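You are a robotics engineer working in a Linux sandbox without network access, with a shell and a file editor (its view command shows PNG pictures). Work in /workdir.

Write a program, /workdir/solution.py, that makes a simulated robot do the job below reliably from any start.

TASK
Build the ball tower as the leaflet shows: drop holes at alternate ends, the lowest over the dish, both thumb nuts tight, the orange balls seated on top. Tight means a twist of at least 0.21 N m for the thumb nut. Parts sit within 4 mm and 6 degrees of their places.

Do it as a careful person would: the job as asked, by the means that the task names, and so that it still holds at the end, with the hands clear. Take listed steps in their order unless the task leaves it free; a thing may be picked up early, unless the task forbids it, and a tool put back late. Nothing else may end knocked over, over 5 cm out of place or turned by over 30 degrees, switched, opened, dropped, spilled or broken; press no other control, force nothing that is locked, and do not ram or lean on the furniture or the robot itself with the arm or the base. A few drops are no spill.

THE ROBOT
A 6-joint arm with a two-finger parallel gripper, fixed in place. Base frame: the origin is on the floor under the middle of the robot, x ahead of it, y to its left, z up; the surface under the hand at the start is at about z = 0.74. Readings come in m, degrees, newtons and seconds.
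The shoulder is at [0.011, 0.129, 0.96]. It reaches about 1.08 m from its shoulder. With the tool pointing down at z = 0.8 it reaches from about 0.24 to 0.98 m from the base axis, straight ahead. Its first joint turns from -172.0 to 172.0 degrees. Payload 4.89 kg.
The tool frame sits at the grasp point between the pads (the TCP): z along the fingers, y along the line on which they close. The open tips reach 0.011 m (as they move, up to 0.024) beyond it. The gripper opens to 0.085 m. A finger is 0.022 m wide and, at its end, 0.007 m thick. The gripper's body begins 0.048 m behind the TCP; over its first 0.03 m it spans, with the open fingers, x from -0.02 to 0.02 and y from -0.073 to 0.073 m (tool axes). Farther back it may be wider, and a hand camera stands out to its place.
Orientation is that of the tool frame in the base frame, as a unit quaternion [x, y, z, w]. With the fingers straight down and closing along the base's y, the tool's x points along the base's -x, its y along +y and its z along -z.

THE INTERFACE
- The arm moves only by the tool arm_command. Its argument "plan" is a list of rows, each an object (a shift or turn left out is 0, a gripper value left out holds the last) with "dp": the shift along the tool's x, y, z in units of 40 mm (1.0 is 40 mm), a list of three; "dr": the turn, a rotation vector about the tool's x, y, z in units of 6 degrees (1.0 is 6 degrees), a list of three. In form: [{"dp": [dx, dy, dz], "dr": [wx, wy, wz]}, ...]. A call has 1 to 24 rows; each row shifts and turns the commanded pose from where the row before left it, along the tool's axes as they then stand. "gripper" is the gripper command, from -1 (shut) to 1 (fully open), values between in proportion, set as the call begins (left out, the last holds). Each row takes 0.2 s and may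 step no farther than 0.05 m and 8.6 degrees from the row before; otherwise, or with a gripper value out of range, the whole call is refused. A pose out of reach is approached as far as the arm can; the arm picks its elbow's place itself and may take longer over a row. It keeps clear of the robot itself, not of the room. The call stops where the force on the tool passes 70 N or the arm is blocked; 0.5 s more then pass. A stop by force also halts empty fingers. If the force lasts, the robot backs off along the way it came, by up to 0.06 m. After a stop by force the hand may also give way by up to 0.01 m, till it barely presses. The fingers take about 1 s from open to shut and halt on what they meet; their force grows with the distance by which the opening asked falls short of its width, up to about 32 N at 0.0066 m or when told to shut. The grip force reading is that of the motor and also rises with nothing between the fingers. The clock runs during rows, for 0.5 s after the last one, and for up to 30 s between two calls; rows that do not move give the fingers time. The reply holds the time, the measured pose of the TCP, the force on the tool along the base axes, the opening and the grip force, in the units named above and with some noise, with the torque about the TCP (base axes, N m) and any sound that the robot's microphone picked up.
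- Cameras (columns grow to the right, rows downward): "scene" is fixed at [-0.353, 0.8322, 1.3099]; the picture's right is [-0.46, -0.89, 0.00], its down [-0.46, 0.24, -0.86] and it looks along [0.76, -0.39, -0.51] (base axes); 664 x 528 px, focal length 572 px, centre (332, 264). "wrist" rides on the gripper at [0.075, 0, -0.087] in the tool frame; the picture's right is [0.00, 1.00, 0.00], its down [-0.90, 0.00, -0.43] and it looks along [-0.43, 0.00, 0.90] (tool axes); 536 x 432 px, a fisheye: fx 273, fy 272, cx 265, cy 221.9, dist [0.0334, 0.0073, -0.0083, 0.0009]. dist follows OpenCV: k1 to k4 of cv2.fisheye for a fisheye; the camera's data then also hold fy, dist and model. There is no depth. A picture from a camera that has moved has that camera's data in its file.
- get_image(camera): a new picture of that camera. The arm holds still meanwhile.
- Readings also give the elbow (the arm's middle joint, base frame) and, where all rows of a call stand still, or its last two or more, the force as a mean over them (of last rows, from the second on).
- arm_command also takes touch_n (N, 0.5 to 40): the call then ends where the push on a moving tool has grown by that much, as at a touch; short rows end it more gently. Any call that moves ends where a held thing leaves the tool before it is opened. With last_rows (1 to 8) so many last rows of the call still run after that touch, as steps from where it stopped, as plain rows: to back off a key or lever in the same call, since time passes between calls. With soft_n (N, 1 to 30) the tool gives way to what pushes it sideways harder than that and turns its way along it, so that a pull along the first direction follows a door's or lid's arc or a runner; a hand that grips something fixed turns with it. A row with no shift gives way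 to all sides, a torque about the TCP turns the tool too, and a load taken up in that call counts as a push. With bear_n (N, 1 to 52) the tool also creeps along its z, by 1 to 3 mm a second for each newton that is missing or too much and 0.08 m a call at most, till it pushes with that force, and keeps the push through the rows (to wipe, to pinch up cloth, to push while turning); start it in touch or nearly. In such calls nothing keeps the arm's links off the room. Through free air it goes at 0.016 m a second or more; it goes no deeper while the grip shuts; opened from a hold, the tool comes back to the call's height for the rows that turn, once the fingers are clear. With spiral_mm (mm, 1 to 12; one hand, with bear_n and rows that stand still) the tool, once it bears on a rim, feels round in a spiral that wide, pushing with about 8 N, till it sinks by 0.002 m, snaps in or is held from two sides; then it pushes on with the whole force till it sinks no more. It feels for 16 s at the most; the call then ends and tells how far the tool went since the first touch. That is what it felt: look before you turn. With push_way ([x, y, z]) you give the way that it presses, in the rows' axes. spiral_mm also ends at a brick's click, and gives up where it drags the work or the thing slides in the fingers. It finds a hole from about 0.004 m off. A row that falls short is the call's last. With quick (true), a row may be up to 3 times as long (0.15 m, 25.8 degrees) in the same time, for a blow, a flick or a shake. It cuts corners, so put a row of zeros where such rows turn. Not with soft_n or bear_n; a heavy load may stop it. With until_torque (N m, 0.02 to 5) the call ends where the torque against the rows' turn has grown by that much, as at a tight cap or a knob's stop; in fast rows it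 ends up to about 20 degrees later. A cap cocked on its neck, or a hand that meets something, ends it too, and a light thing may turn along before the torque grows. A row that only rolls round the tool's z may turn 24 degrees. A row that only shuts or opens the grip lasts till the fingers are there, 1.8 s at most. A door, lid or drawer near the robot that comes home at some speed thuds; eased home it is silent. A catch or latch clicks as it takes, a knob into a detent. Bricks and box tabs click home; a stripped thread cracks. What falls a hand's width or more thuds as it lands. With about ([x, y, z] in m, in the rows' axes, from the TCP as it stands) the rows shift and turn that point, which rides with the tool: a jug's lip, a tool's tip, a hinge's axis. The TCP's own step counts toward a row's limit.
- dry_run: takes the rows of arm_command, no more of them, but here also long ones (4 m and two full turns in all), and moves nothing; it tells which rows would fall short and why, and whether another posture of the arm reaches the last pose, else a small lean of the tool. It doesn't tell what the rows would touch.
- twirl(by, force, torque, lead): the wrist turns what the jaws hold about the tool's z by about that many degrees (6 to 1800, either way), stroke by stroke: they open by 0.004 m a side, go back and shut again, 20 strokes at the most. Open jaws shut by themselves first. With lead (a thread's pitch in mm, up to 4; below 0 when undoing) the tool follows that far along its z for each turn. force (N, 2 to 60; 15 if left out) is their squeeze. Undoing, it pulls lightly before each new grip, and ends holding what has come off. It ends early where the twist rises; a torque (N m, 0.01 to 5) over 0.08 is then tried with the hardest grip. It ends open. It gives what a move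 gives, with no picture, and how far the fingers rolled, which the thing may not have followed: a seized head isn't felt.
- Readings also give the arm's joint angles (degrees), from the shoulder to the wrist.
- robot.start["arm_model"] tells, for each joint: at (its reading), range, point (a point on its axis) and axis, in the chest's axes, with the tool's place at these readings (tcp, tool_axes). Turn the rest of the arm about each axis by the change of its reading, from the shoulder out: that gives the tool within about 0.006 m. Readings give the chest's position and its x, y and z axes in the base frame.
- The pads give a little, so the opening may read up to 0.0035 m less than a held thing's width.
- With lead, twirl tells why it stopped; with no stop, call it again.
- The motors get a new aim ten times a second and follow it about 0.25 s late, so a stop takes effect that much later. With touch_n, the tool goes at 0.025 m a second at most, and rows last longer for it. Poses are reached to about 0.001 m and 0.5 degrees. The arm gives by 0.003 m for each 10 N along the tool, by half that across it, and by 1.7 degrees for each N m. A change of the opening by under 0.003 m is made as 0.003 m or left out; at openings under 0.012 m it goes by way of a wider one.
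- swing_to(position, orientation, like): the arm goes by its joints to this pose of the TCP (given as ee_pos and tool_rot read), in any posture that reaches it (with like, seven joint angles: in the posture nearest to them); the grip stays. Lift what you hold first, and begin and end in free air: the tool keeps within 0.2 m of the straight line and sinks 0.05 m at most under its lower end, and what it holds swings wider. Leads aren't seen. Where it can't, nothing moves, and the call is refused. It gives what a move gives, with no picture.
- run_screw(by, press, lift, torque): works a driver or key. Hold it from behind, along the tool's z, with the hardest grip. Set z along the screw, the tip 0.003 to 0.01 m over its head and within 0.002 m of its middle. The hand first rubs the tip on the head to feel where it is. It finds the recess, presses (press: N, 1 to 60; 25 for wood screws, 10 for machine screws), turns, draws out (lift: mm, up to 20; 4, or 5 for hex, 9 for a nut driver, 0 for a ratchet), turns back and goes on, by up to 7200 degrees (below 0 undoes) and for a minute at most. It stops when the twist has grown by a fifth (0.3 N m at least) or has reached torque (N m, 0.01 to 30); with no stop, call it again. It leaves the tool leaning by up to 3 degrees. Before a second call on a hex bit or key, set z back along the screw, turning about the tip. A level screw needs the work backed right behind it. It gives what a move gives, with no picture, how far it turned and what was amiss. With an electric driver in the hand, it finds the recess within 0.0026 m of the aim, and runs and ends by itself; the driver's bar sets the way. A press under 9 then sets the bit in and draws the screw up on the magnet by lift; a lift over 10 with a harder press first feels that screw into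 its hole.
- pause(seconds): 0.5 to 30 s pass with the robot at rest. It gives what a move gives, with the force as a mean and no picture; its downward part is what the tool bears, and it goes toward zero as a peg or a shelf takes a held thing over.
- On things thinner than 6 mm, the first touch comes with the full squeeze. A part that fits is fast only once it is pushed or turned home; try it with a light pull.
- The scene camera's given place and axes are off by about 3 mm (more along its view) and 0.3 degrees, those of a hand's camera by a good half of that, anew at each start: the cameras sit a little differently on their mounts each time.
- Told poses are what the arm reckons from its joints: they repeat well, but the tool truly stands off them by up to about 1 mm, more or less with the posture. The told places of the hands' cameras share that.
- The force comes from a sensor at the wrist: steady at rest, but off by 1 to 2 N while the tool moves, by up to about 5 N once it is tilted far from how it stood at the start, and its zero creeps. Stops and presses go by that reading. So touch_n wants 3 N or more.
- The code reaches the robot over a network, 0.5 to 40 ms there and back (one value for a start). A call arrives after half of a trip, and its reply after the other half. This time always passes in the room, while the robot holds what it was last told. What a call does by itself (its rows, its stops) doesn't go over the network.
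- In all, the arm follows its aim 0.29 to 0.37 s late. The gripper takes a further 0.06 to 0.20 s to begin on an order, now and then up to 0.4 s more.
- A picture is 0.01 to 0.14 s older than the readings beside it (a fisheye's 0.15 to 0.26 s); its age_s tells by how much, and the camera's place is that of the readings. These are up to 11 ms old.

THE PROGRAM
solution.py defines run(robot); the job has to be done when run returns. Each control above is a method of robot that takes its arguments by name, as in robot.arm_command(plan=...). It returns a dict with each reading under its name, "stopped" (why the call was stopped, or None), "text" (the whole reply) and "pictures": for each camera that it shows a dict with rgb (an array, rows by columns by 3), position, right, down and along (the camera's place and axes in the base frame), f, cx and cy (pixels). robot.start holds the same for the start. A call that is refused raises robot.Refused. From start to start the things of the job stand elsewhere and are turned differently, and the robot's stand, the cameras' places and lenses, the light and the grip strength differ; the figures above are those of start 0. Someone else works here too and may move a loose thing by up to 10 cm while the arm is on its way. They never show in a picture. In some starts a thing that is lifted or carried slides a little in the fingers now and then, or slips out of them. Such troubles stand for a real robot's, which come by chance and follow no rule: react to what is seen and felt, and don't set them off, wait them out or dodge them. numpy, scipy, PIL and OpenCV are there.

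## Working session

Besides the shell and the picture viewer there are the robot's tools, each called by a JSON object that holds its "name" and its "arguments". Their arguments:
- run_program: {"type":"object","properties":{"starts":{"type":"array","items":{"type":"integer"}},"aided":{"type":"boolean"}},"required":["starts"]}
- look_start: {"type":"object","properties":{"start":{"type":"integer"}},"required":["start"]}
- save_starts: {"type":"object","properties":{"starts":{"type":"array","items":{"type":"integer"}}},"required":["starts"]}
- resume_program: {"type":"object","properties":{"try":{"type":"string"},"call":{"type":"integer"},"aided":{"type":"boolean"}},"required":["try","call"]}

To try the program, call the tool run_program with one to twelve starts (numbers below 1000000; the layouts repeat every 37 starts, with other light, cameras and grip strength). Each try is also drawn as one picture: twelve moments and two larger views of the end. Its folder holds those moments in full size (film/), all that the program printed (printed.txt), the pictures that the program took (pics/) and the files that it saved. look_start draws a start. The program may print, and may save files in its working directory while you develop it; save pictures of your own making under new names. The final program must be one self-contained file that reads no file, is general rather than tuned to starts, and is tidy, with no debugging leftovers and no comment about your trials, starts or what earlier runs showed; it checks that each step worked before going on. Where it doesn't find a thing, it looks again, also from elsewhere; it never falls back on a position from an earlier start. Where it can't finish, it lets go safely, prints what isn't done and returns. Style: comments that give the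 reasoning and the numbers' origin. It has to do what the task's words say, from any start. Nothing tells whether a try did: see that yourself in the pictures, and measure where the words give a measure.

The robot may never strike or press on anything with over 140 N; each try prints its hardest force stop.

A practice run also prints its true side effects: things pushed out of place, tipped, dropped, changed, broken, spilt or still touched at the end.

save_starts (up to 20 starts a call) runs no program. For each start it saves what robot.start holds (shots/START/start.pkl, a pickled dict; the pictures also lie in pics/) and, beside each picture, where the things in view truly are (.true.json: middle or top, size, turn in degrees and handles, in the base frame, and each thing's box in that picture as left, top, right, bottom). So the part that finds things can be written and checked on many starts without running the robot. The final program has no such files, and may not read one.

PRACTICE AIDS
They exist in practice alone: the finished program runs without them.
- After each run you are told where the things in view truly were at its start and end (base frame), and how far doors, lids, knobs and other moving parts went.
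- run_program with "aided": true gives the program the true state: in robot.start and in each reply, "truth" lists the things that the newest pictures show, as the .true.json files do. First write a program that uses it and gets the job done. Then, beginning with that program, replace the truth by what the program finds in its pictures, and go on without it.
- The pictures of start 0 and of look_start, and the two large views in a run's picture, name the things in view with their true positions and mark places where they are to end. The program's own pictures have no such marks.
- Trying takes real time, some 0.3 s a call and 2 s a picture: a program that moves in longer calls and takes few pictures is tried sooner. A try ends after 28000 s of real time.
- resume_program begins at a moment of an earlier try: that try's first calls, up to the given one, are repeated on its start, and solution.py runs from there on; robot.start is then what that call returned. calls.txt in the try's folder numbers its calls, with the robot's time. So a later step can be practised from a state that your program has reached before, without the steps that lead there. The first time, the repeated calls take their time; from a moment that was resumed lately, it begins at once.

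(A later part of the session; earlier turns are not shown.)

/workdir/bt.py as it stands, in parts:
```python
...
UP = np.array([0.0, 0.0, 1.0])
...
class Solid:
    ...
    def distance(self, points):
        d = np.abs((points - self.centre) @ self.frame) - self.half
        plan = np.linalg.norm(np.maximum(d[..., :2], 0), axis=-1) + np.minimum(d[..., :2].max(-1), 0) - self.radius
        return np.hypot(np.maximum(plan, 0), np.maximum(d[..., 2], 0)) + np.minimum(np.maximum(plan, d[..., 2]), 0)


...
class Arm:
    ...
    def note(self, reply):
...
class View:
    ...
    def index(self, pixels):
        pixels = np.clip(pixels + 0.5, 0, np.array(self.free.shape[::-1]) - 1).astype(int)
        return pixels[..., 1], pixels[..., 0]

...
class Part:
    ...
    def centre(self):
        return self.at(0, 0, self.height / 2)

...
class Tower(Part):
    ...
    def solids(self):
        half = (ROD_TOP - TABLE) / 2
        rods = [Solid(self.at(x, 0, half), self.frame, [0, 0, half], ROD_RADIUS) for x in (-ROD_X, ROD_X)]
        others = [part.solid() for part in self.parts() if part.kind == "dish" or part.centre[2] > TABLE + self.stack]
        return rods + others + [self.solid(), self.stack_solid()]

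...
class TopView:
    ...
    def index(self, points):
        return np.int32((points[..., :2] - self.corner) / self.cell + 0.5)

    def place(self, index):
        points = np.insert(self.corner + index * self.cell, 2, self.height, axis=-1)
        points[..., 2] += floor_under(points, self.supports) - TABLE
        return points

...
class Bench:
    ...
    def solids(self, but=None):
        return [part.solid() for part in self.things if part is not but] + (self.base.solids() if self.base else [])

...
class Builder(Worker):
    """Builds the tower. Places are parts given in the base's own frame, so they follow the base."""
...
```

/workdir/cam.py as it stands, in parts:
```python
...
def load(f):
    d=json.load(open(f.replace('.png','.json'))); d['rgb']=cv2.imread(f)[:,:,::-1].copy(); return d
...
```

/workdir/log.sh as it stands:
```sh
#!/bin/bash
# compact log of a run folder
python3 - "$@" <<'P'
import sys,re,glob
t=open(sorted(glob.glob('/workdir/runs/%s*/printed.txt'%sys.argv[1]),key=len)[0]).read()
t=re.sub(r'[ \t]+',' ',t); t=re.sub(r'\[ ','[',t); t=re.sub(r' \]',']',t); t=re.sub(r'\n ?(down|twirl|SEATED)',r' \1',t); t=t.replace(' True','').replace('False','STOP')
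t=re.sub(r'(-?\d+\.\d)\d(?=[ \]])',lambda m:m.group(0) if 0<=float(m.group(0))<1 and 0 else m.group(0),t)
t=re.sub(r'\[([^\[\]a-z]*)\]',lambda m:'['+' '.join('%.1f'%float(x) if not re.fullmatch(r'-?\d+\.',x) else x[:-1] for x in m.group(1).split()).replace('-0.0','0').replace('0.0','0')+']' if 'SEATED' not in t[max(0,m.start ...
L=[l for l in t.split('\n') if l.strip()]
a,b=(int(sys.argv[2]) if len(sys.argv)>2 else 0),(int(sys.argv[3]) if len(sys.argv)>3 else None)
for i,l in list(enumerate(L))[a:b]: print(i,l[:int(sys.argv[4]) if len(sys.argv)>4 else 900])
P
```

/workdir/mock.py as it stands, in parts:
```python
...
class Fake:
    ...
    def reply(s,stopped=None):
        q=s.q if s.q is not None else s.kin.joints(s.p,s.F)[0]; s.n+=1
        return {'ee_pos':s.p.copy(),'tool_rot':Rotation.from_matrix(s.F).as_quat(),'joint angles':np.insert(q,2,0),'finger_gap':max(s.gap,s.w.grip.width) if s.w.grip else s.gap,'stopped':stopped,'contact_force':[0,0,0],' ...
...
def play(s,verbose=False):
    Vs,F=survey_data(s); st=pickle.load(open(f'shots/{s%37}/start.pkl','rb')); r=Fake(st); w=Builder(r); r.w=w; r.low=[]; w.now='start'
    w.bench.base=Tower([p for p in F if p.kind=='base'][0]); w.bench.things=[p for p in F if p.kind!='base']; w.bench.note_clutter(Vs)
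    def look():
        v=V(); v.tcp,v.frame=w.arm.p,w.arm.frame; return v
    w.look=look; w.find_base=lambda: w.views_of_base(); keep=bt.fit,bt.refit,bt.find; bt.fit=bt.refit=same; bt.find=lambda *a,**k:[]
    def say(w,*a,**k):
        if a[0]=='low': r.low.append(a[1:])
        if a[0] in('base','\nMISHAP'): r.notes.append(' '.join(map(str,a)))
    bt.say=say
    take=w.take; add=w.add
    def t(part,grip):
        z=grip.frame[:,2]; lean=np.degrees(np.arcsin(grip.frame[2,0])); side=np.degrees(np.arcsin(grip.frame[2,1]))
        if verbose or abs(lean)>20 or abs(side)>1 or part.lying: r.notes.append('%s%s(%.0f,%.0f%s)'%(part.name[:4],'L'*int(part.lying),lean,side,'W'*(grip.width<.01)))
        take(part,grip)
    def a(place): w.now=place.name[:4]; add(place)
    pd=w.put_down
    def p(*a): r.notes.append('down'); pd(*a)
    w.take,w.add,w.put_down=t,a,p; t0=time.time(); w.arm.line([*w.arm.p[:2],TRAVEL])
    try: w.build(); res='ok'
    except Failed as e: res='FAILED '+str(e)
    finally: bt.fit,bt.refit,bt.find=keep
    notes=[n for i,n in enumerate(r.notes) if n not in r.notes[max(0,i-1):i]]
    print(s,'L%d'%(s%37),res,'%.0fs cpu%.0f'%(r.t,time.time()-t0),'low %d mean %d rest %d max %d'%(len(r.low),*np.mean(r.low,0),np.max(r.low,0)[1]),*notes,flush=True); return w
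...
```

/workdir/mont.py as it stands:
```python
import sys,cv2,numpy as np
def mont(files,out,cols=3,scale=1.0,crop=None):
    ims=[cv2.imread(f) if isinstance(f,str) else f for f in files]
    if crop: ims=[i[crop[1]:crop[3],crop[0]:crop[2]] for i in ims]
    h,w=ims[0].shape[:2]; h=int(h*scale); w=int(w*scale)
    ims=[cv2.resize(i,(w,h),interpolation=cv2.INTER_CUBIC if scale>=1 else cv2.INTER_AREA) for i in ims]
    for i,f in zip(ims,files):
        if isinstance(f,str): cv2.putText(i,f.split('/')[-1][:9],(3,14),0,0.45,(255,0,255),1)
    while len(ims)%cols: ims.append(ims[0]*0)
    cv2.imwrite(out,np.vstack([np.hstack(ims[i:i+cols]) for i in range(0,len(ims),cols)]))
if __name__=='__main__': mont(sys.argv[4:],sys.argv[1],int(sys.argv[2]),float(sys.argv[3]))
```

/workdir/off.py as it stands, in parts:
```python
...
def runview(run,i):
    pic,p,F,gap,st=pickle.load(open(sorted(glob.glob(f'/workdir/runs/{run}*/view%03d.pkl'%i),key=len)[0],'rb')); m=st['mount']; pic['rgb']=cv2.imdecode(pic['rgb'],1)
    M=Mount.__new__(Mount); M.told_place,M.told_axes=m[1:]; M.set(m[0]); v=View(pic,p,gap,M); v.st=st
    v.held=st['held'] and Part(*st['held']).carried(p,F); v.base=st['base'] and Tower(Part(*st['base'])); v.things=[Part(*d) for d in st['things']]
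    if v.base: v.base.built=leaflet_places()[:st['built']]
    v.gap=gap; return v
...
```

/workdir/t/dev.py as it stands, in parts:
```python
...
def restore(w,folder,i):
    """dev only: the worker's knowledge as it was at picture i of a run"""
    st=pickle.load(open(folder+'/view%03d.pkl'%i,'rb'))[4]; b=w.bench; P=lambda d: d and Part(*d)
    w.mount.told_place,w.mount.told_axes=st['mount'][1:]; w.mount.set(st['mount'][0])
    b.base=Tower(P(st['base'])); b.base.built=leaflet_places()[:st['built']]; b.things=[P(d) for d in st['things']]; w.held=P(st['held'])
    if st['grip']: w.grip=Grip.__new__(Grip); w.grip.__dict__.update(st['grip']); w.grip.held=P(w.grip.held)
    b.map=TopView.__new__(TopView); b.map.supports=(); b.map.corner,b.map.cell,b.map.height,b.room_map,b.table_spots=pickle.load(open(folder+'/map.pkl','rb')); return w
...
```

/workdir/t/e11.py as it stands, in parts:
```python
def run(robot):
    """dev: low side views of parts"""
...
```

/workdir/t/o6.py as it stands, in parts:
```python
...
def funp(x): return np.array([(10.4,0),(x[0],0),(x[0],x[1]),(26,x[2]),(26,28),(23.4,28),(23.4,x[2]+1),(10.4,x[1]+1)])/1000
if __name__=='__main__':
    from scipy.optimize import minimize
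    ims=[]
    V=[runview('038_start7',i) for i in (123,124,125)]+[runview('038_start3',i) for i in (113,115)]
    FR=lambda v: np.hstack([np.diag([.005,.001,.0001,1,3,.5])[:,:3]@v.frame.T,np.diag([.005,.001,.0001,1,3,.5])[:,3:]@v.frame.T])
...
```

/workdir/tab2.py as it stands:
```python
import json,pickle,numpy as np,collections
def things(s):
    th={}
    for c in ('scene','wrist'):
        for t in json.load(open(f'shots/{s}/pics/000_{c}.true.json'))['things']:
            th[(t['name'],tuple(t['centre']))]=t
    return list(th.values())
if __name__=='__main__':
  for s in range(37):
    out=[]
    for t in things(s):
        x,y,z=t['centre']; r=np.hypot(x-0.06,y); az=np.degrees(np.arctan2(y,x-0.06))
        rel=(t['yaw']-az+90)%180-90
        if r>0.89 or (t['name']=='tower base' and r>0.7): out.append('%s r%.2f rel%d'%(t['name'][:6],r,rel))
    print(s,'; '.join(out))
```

View /workdir/v/a.png

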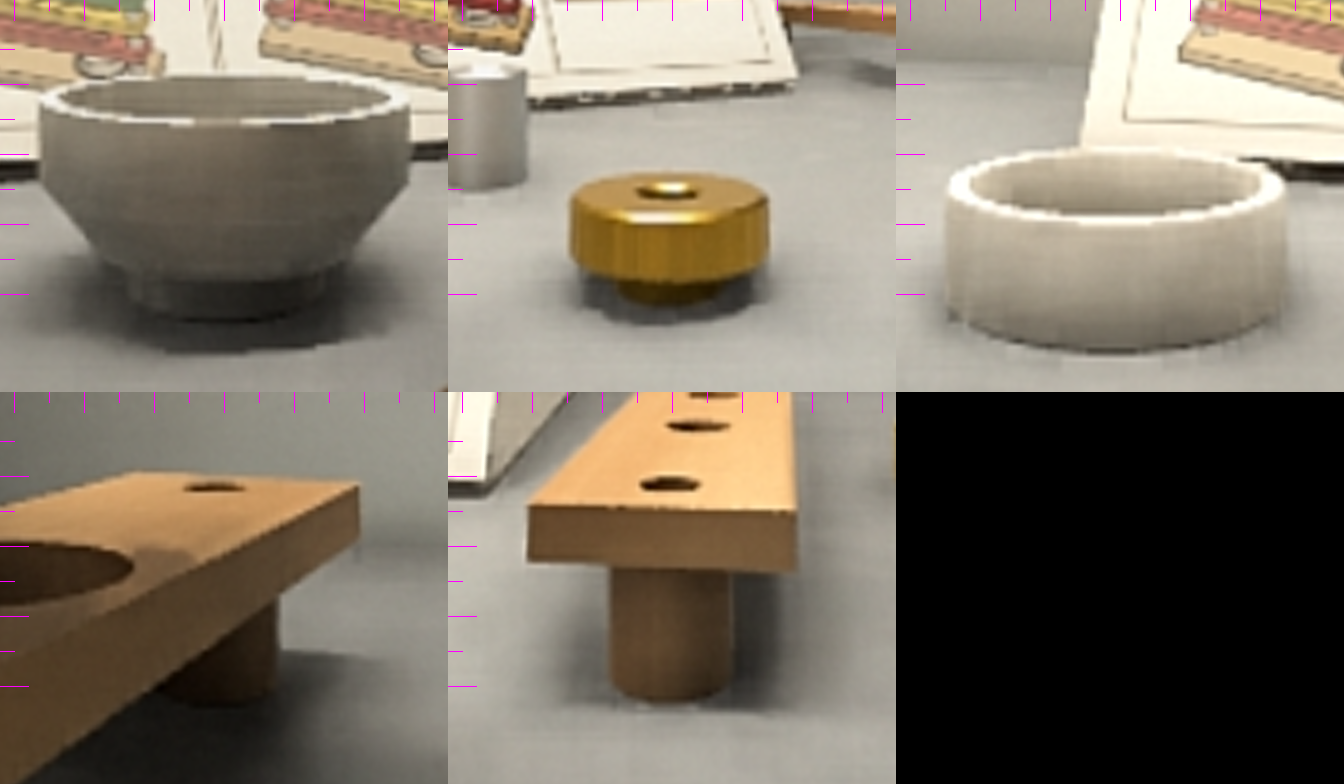

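```bash
cd /workdir
for s in 0 1 3 4 7 8 10; do echo -n "$s: "; ./log.sh 038_start$s 0 400 700 | grep -a "take" | sed -E 's/^[0-9]+ take ([a-z]{3})[a-z]* ?(L?) \[([-0-9]*) ([-0-9]*)\].* low ([0-9]+) ([0-9]+).*/\1\2/; s/^[0-9]+ take ([a-z]{3})[a-z]* ?(L?) \[([-0-9]*) ([-0-9]*)\].*/*\1\2(\3)/' | tr '\n' ' '; echo; done
cat > t/o8.py <<'E'
import sys; sys.path.insert(0,'/workdir')
from off import *
import bt,mock
exec(open('t/dev.py').read())
def at(run,i):
    s=int(run.split('start')[1]); st=pickle.load(open(f'shots/{s%37}/start.pkl','rb')); r=mock.Fake(st); w=Builder(r); r.w=w; w.now=''
    restore(w,'runs/'+run,i); v=runview(run,i); r.p,r.F,r.gap=v.tcp,v.frame,v.gap; r.q=None; w.arm.note(r.reply()); return w
def plan(w,name):
    b=w.bench; m=np.uint8(np.clip(b.room_map/.05,0,1)*155+100*(b.room_map>0)); im=cv2.cvtColor(m,cv2.COLOR_GRAY2BGR)
    G=b.map.place(np.moveaxis(np.mgrid[:m.shape[0],:m.shape[1]],0,-1))
    for sol in b.solids(): im[sol.distance(G*[1,1,0]+sol.centre[2]*UP*(sol.top<.9)+.76*UP*(sol.top>=.9))<0]=(0,160,0)
    for p in b.table_spots: cv2.circle(im,tuple(b.map.index(p)[::-1].tolist()),1,(255,0,0),-1)
    cv2.circle(im,tuple(b.map.index(w.arm.p)[::-1].tolist()),6,(0,0,255),2); return cv2.resize(im[::-1,::-1],(620,620))
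if __name__=='__main__':
    mont([plan(at(*a),'') for a in (('038_start0',78),('038_start3',78),('038_start3',104))],'v/a.png',3)
E
python3 t/o8.py
```

```text
0: dis spa *spa(0) *red(6) spa spa *yel(6) spa *spa(18) spa gre *spa(12) *spaL(45) *spaL(-38) *spaL(-38) *spaL(-38) *spaL(-38) *spaL(-38) 
1: dis *dis(12) dis spa spa *red(6) red spa *spa(-12) spa yel *spa(-18) spa spa spa gre spaL *spa(0) spa spaL spa blu *bar(0) bar nut nut nut bal bal *fun(0) 
3: dis spa spa red spa spa *yel(6) spa *spa(0) spa gre spa spa *blu(12) *blu(0) bar *nut(24) nut *nut(16) *nut(8) nut nut bal bal fun 
4: *dis(-18) *spa(0) spa spa red spa *spa(-12) *yel(6) spa spa gre spa spa blu *bar(-30) 
7: dis spa spa red spa spa *yel(6) yel *spa(12) spa gre spa *spaL(45) spa *blu(0) blu bar *nut(0) *nut(8) nut nut 
8: dis spa spa red *spa(0) spa spa yel spa spa *gre(0) gre spa spaL spa blu *bar(45) 
10: dis spa spa red *spa(0) spa *spa(0) yel spa spa gre spa *spa(6) spa *blu(18) bar bar *nut(0) nut bal bal fun 
```

View /workdir/v/a.png

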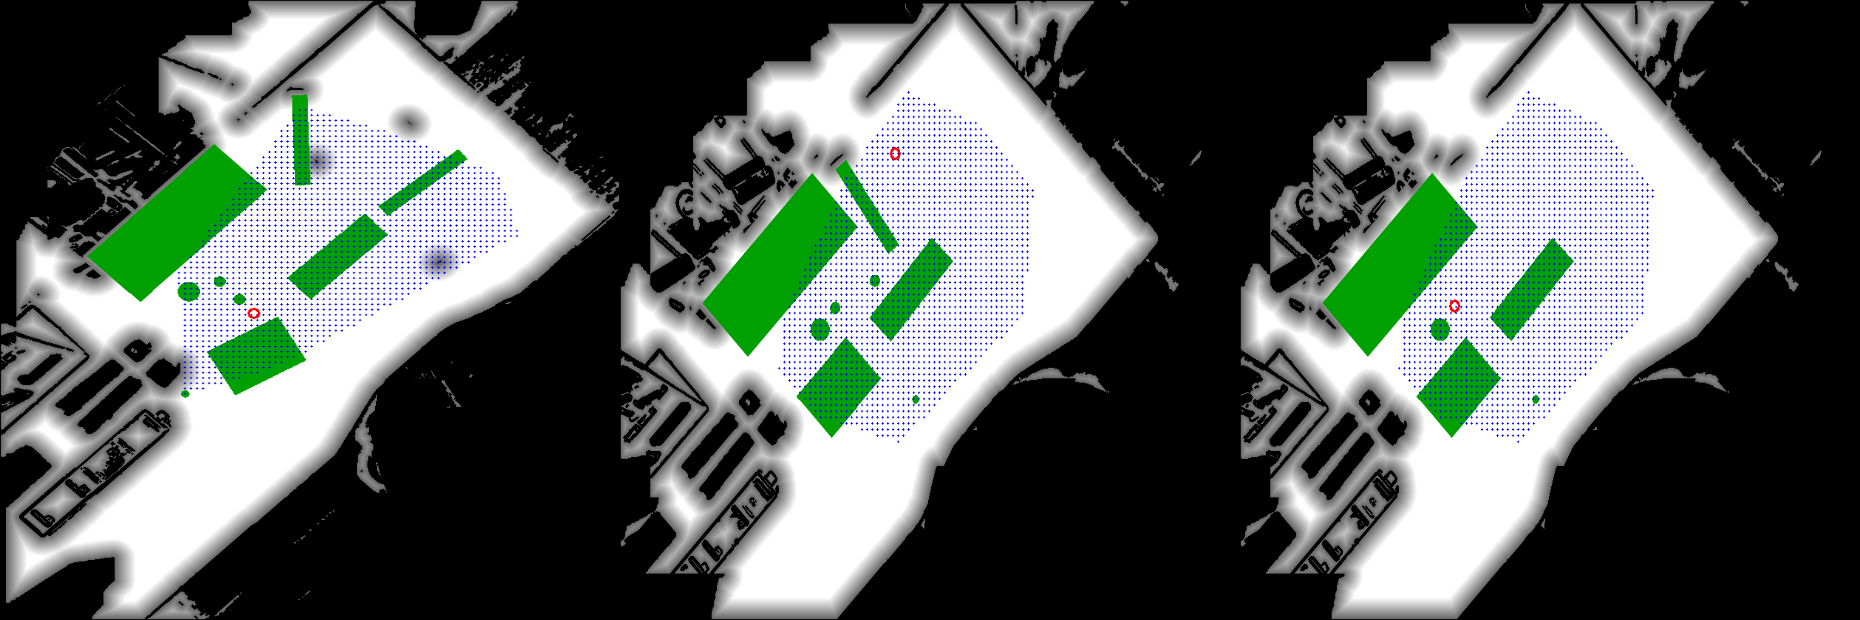

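```bash
cd /workdir && wc -l src/*.py
```

```text
   89 src/a_head.py
  259 src/b_arm.py
  449 src/c_vision.py
  233 src/d_find.py
  200 src/e_bench.py
  281 src/f_work.py
  371 src/g_build.py
   12 src/z_run.py
 1894 total
```

```bash
cd /workdir && cat src/a_head.py src/b_arm.py
```

```text
"""Builds the ball tower of the leaflet with one arm and its wrist camera."""
import copy
import itertools

import cv2
import numpy as np
from scipy import ndimage
from scipy.optimize import least_squares
from scipy.spatial.transform import Rotation

# Lengths are in metres and angles in degrees, in the robot's base frame.
# The kit's sizes were measured in rectified close-ups from the wrist camera.
TABLE = 0.74
# Flat-sided things: length, width and height. The leaflet's are those of its sloping face.
BOXES = {"base": (0.249, 0.079, 0.022), "ramp": (0.240, 0.034, 0.015), "bar": (0.240, 0.036, 0.028),
         "board": (0.190, 0.134, 0.008), "leaflet": (0.420, 0.300, 0.006)}
# Round things: radius and height.
ROUND = {"spacer": (0.009, 0.024), "nut": (0.014, 0.014), "dish": (0.0235, 0.016),
         "funnel": (0.026, 0.028), "ball": (0.0095, 0.019)}
# The corners (radius, height) of round things' outer profiles, from the bottom up.
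PROFILES = {"spacer": [(0.009, 0), (0.009, 0.024)], "dish": [(0.0235, 0), (0.0235, 0.016)],
            "nut": [(0.007, 0), (0.007, 0.004), (0.014, 0.004), (0.014, 0.014)],
            "funnel": [(0.013, 0), (0.013, 0.008), (0.026, 0.018), (0.026, 0.028)], "ball": [(0, 0), (0, 0.019)]}
ROD_X, ROD_RADIUS, ROD_TOP = 0.108, 0.004, TABLE + 0.223
PITCH = 1.25                        # of an M8 thread, in mm
THREAD_START = ROD_TOP - 0.011      # a nut slides on till its underside is here
THREAD_END = ROD_TOP - 0.0175       # here the rods grow thicker by a small step
DROP_X = 0.068                      # of the ring on the base, and of a ramp's drop hole
FUNNEL_X, SEATS_X = 0.050, (-0.022, -0.062)
BAR_PLATE, LEAFLET_SLOPE = 0.008, 60.0
# The ramps from the bottom up, as in the leaflet, with their hues.
RAMPS = {"red": 2, "yellow": 46, "green": 130, "blue": 218}

KIT = {"base": 1, "ramp": 4, "bar": 1, "spacer": 8, "nut": 2, "dish": 1, "funnel": 1, "ball": 2}
OPEN = 0.085                        # the fingers' widest opening
TRAVEL = 1.06                       # TCP height at which a held part clears rods and leaflet
HOVER = 0.06                        # height from which the hand looks at a part before it takes it
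# Arcs to take pictures from (radius, azimuths); the second set is for another look.
SWEEPS = [[(0.55, range(-48, 43, 18)), (0.8, range(39, -40, -13))],
          [(0.4, range(-60, 61, 20)), (0.64, range(54, -55, -12)), (0.82, range(-45, 46, 10))]]
# Where else to feel for a rod; its chamfer takes up about 1.3 mm, and wriggling 1 mm more.
SEARCH = np.array([(0, 0, 0), (0, 0, 0), (1, 0, 0), (-1, 0, 0), (0, 1, 0), (0, -1, 0)]) * 0.0016

UP = np.array([0.0, 0.0, 1.0])


class Failed(Exception):
    """The job cannot go on; the text says why."""


class Mishap(Failed):
    """Something went wrong that a fresh look and another go may mend."""


def turn(vector):
    """Rotation matrix of a rotation vector in degrees."""
    return Rotation.from_rotvec(vector, degrees=True).as_matrix()


def turn_between(a, b):
    """Rotation vector, in degrees and in a's axes, that takes frame a to frame b."""
    return Rotation.from_matrix(a.T @ b).as_rotvec(degrees=True)


def heading(angle):
    a = np.radians(angle)
    return np.stack([np.cos(a), np.sin(a), 0 * a], -1)


def bearing(vector):
    return np.degrees(np.arctan2(vector[1], vector[0]))


def wrap(angle):
    return (angle + 180) % 360 - 180


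def unit(vector):
    return vector / np.maximum(np.linalg.norm(vector, axis=-1, keepdims=True), 1e-12)


def hand_frame(azimuth, lean=0.0, side=0.0):
    """Tool axes with the fingers down and the camera's side toward azimuth.

    A positive lean tips the hand's body toward the camera's side, about the closing
    line; side tips it about the line across the pads.
    """
    x = heading(azimuth)
    return np.column_stack([x, np.cross(-UP, x), -UP]) @ turn([0, -lean, 0]) @ turn([side, 0, 0])


# --------------------------------------------------------------------------------------
# The arm: kinematics, its bulk, and ways through free air
# --------------------------------------------------------------------------------------

class Kinematics:
    """Closed-form model of the six joints, in the posture that the arm starts in."""

    def __init__(self, start):
        model = start["arm_model"]
        points = np.array(model["point"]) + start["chest position"]
        tcp = np.array(model["tcp"]) + start["chest position"]
        across = np.array(model["axis"][1])
        tool_z = np.array(model["tool_axes"][2])
        self.origin = points[0]
        # Shoulder, elbow and wrist lie in parallel planes, each offset along "across".
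        self.offsets = (points[[1, 3, 5]] - self.origin) @ across
        flat = points - np.outer((points - self.origin) @ across, across)
        self.upper = np.linalg.norm(flat[3] - flat[1])
        self.fore = np.linalg.norm(flat[4] - flat[3])
        self.hand = (tcp - points[5]) @ tool_z
        self.link = np.linalg.norm(tcp - self.hand * tool_z - points[5])
        self.limits = np.array(model["range"])[[0, 1, 3, 4, 5, 6]]
        # Keep off the joints' stops, and off the stretched elbow where the arm tracks badly.
        self.limits += [3, -3]
        self.limits[2, 0] = 8

    def polar(self, point):
        """Distance and bearing of a point from the first joint's axis."""
        offset = np.asarray(point)[:2] - self.origin[:2]
        return np.hypot(*offset), bearing(offset)

    def at(self, radius, azimuth, height):
        return np.append(self.origin[:2], height) + radius * heading(azimuth)

    def joints(self, points, frames):
        """Joint angles for tool poses (n x 3, n x 3 x 3); rows of NaN where out of reach."""
        points, frames = np.reshape(points, (-1, 3)), np.reshape(frames, (-1, 3, 3))
        x, z = frames[:, :, 0], frames[:, :, 2]
        wrist = points - self.hand * z - self.origin
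        with np.errstate(invalid="ignore"):
            yaw = np.arctan2(wrist[:, 1], wrist[:, 0]) - np.arcsin(self.offsets[2] / np.hypot(*wrist.T[:2]))
            radial, across = heading(np.degrees(yaw)), heading(np.degrees(yaw) + 90)
            link = unit(np.cross(z, across))
            end = wrist - self.link * link
            out, up = np.sum(end * radial, 1), end[:, 2]
            elbow = np.arccos((out ** 2 + up ** 2 - self.upper ** 2 - self.fore ** 2) / (2 * self.upper * self.fore))
            shoulder = np.arctan2(out, up) - np.arctan2(self.fore * np.sin(elbow), self.upper + self.fore * np.cos(elbow))
            pitch = shoulder + elbow + np.arctan2(link[:, 2], np.sum(link * radial, 1))
            roll = np.arctan2(np.sum(np.cross(-link, x) * z, 1), -np.sum(link * x, 1))
            q = np.degrees(np.column_stack([yaw, shoulder, elbow, pitch, np.arccos(np.sum(z * across, 1)), roll]))
            q[~np.all((q >= self.limits[:, 0]) & (q <= self.limits[:, 1]), 1)] = np.nan
        return q

    def chain(self, q):
        """Shoulder, elbow and forearm's end (in the first joint's plane), across, link, TCP, frame."""
        q = np.reshape(q, (-1, 6))
        radial, across = heading(q[:, 0]), heading(q[:, 0] + 90)
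        a = np.radians(q)[:, :, None]

        def along(angle):
            return np.sin(angle) * radial + np.cos(angle) * UP

        elbow = self.origin + self.upper * along(a[:, 1])
        end = elbow + self.fore * along(a[:, 1] + a[:, 2])
        link = along(a[:, 1] + a[:, 2] - a[:, 3] + np.pi / 2)
        z = np.cos(a[:, 4]) * across + np.sin(a[:, 4]) * np.cross(across, link)
        x = -np.cos(a[:, 5]) * link - np.sin(a[:, 5]) * np.cross(z, link)
        tcp = end + self.offsets[2] * across + self.link * link + self.hand * z
        return elbow, end, across, link, tcp, np.stack([x, np.cross(z, x), z], -1)

    def pose(self, q):
        return self.chain(q)[-2:]

    def links(self, q):
        """Centres (n x m x 3) and radii of balls that cover the arm down to the flange."""
        elbow, end, across, link, _, _ = self.chain(q)
        shoulder_off, elbow_off, wrist_off = self.offsets
        balls = [(self.origin + t * (elbow - self.origin) + shoulder_off * across, 0.062) for t in np.linspace(0.5, 1, 6)]
        balls += [(elbow + off * across, 0.066) for off in np.linspace(elbow_off, shoulder_off + 0.03, 4)]
        balls += [(elbow + t * (end - elbow) + elbow_off * across, 0.062) for t in np.linspace(0.1, 1, 10)]
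        balls += [(end + off * across, 0.06) for off in (-0.03, 0.04)]
        balls += [(end + off * across, 0.05) for off in (0.085, wrist_off)]
        balls += [(end + wrist_off * across + t * link, 0.05) for t in (-0.025, 0.05, 0.1, 0.12)]
        return np.stack([centre for centre, _ in balls], 1), np.array([radius for _, radius in balls])


def tip_reach(gap):
    """How far the finger tips stand beyond the TCP: they swing on links 57 mm long."""
    return 0.024 - 0.057 + np.sqrt(0.057 ** 2 - (gap / 2 - 0.005) ** 2)


def hand_balls(gap):
    """Balls (x, y, z, radius in the tool frame) that cover the hand at this opening."""
    tip, half = tip_reach(gap), gap / 2
    finger = [(x, half + 0.0035, tip - 0.004, 0.004) for x in (-0.008, -0.003, 0.003, 0.008)]
    finger += [(x, half + 0.0055, tip - 0.013, 0.006) for x in (-0.006, 0.006)]
    finger += [(x, half + 0.008, tip - 0.025, 0.008) for x in (-0.005, 0.005)]
    finger += [(x, half + 0.014, tip - 0.043, 0.014) for x in (-0.005, 0.005)]
    finger += [(0, half / 2 + 0.035, -0.045, 0.019), (0, 0.052, -0.072, 0.022), (0, 0.02, -0.07, 0.023)]
    body = [(0, 0, z, 0.042) for z in (-0.11, -0.135, -0.16, -0.185, -0.215)] + [(0, 0, -0.242, 0.05)]
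    camera = [(0.082, 0, -0.1, 0.028), (0.052, 0, -0.115, 0.018)]
    # Opposite the camera, a box stands out from the body.
    box = [(-0.044, y, z, 0.016) for y in (-0.009, 0.009) for z in (-0.091, -0.105, -0.119)] + [(-0.036, 0, -0.178, 0.011)]
    return np.array(finger + [(x, -y, z, r) for x, y, z, r in finger] + body + camera + box)


class Solid:
    """An obstacle: a box whose outline in its own x-y plane is widened by a radius."""

    def __init__(self, centre, frame, half, radius=0.0):
        self.centre, self.frame = np.asarray(centre, float), frame
        self.half, self.radius = np.asarray(half, float), radius
        self.top = self.centre[2] + np.abs(frame[2]) @ self.half

    def distance(self, points):
        d = np.abs((points - self.centre) @ self.frame) - self.half
        plan = np.linalg.norm(np.maximum(d[..., :2], 0), axis=-1) + np.minimum(d[..., :2].max(-1), 0) - self.radius
        return np.hypot(np.maximum(plan, 0), np.maximum(d[..., 2], 0)) + np.minimum(np.maximum(plan, d[..., 2]), 0)


def clearance(kin, q, balls, solids):
    """Least distance to the solids, for each row of q, of the hand's balls and of the arm's links."""
    tcp, frames = kin.pose(q)
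    hand = tcp[:, None] + np.einsum("nij,mj->nmi", frames, balls[:, :3])
    arm, radii = kin.links(q)
    # Finger tips work right down at the table, so only the bigger balls keep their distance from it.
    hand_gap = np.min(hand[..., 2] - balls[:, 3] - TABLE + 0.05 * (balls[:, 3] < 0.015), 1)
    arm_gap = (arm[..., 2] - radii - TABLE).min(1)
    for solid in solids:
        near = solid.distance(tcp) < (0.16 if solid.top < TABLE + 0.04 else 0.4)
        hand_gap[near] = np.minimum(hand_gap[near], (solid.distance(hand[near]) - balls[:, 3]).min(1))
        if solid.top > TABLE + 0.04:
            arm_gap = np.minimum(arm_gap, (solid.distance(arm) - radii).min(1))
    return hand_gap, arm_gap


def joint_line(a, b, step=1.0):
    """Joint angles evenly from a to b; the wrist joints sweep less room per degree."""
    count = int(np.max(np.abs(b - a) * [1, 1, 1, 0.5, 0.5, 0.25]) / step) + 2
    return a + np.linspace(0, 1, count)[:, None] * (b - a)


def straight_line(p0, frame0, p1, frame1, step=0.008, turn_step=3.0):
    """Tool poses evenly along a straight line, both ends included."""
    spin = turn_between(frame0, frame1)
    count = int(max(np.linalg.norm(p1 - p0) / step, np.linalg.norm(spin) / turn_step)) + 2
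    t = np.linspace(0, 1, count)[:, None]
    return p0 + t * (p1 - p0), frame0 @ turn(t * spin)


def is_clear(kin, path, balls, solids, ends):
    """Whether a path of joint angles keeps off the solids. It may be a piece of the way between two ends."""
    end_gaps = np.minimum(*clearance(kin, ends, balls, solids))
    away = np.linalg.norm(kin.pose(path)[0][:, None] - kin.pose(ends)[0], axis=2)
    # Moving, the arm lags and strays; near the two ends it is slow and may be as close as there.
    wanted = np.minimum(0.02, np.min(np.minimum(end_gaps, 0.012) - 0.004 + 0.08 * away, 1))
    return np.all(np.minimum(*clearance(kin, path, balls, solids)) > wanted)


def level_paths(kin, p0, frame0, p1, frame1):
    """Joint angles along a straight line on which the hand turns about the upright, one way round or the other."""
    short = wrap(bearing(frame1[:, 1]) - bearing(frame0[:, 1]))
    rest = turn_between(turn(short * UP) @ frame0, frame1)
    for swing in (short, short - np.copysign(360, short)):
        t = np.linspace(0, 1, int(max(np.linalg.norm(p1 - p0) / 0.008, abs(swing) / 3, np.linalg.norm(rest) / 3)) + 2)[:, None]
        path = kin.joints(p0 + t * (p1 - p0), turn(t * swing * UP) @ frame0 @ turn(t * rest))
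        if not np.isnan(path).any() and np.abs(np.diff(path, axis=0)).max() < 12:
            yield path


def route(kin, start, goal, balls, solids):
    """Joint angles to pass through from start to goal, or None. Long ways go over the top of things."""
    ends, frames = kin.pose([start, goal])

    def is_free(a, b):
        return is_clear(kin, joint_line(a, b), balls, solids, np.array([start, goal]))

    if (np.hypot(*(ends[0] - ends[1])[:2]) < 0.05 or ends[:, 2].min() > TRAVEL - 0.06) and is_free(start, goal):
        return [goal]

    def ways_up(q, point, frame):
        radius, azimuth = kin.polar(point)
        upright = hand_frame(bearing(np.cross(frame[:, 1], -UP)))
        for back, rise, aside in itertools.product((0, 0.05, 0.1, 0.18, 0.3), (0, 0.06), (0, 8, -8, 16, -16)):
            for axes in (frame, upright):
                above = kin.joints(kin.at(radius - back, azimuth + aside, TRAVEL + rise), turn([0, 0, aside]) @ axes)[0]
                if not np.isnan(above[0]) and is_free(q, above):
                    yield above

    for count in (1, 12):
        firsts, lasts = (list(itertools.islice(ways_up(*end), count)) for end in zip((start, goal), ends, frames))
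        for first, last in itertools.product(firsts, lasts):
            if is_free(first, last):
                return [first] * int(ends[0, 2] < TRAVEL - 0.06 or not is_free(start, last)) + [last, goal]
            points, axes = kin.pose((first + last) / 2)
            middle = kin.joints(kin.at(0.55, kin.polar(points[0])[1], TRAVEL + 0.08), axes)[0]
            if not np.isnan(middle[0]) and is_free(first, middle) and is_free(middle, last):
                return [first, middle, last, goal]
    return None


class Arm:
    """Moves the tool and keeps the latest readings."""

    def __init__(self, robot):
        self.robot, self.kin = robot, Kinematics(robot.start)
        self.note(robot.start)

    def note(self, reply):
        self.reply = reply
        self.p = np.array(reply["ee_pos"])
        self.frame = Rotation.from_quat(reply["tool_rot"]).as_matrix()
        self.q = np.array(reply["joint angles"])[[0, 1, 3, 4, 5, 6]]
        self.gap, self.stopped = reply["finger_gap"], reply["stopped"]
        self.force = np.array(reply.get("mean force", reply["contact_force"]))
        self.torque = np.array(reply["torque"])
        return reply

    def follow(self, points, frames, still=0, gap=None, **options):
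        """One row to each pose in turn, then rows that stand still. False if a call was stopped."""
        rows, p, frame = [], self.p, self.frame
        for point, goal in zip(points, frames):
            rows.append({"dp": list(frame.T @ (point - p) / 0.04), "dr": list(turn_between(frame, goal) / 6)})
            p, frame = point, goal
        rows += [{"dp": [0, 0, 0]}] * still
        if gap is not None:
            options["gripper"] = float(np.clip(2 * gap / OPEN - 1, -1, 1))
        for chunk in np.array_split(np.arange(len(rows)), (len(rows) + 23) // 24):
            self.note(self.robot.arm_command(plan=[rows[i] for i in chunk], **options))
            if self.stopped:
                return False
        return True

    def line(self, point, frame=None, step=0.03, **options):
        frame = self.frame if frame is None else frame
        points, frames = straight_line(self.p, self.frame, np.asarray(point, float), frame, step, 6.0)
        return self.follow(points[1:], frames[1:], **options)

    def through(self, path, step=0.042, **options):
        """Along a path of joint angles, easing in and out."""
        points, frames = self.kin.pose(path)
        # The model and the arm's own reckoning differ a little; fade that out along the way.
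        points += np.linspace(1, 0, len(path))[:, None] * (self.p - points[0])
        turns = Rotation.from_matrix(frames[:-1].transpose(0, 2, 1) @ frames[1:]).magnitude()
        # Sinking at 0.055 m a second, a hand that met a rod's top would stay under 140 N.
        sinking = -np.diff(points[:, 2]) * (points[1:, 2] < TRAVEL - 0.02)
        cost = np.maximum.reduce([np.linalg.norm(np.diff(points, axis=0), axis=1) / step, np.degrees(turns) / 7.2,
                                  np.abs(np.diff(path, axis=0)).max(1) / 9.0, sinking / 0.011])
        done = np.concatenate([[0], np.cumsum(cost + 1e-9)])
        speeds = np.ones(int(done[-1]) + 2)
        speeds[[0, -1]] = 0.5
        marks = np.cumsum(speeds) / speeds.sum() * done[-1]
        at = [np.column_stack([np.interp(marks, done, column) for column in table.T]) for table in (points, path)]
        return self.follow(at[0], self.kin.pose(at[1])[1], **options)

    def wait(self, rows=3, **options):
        return self.follow([], [], still=rows, **options)
```

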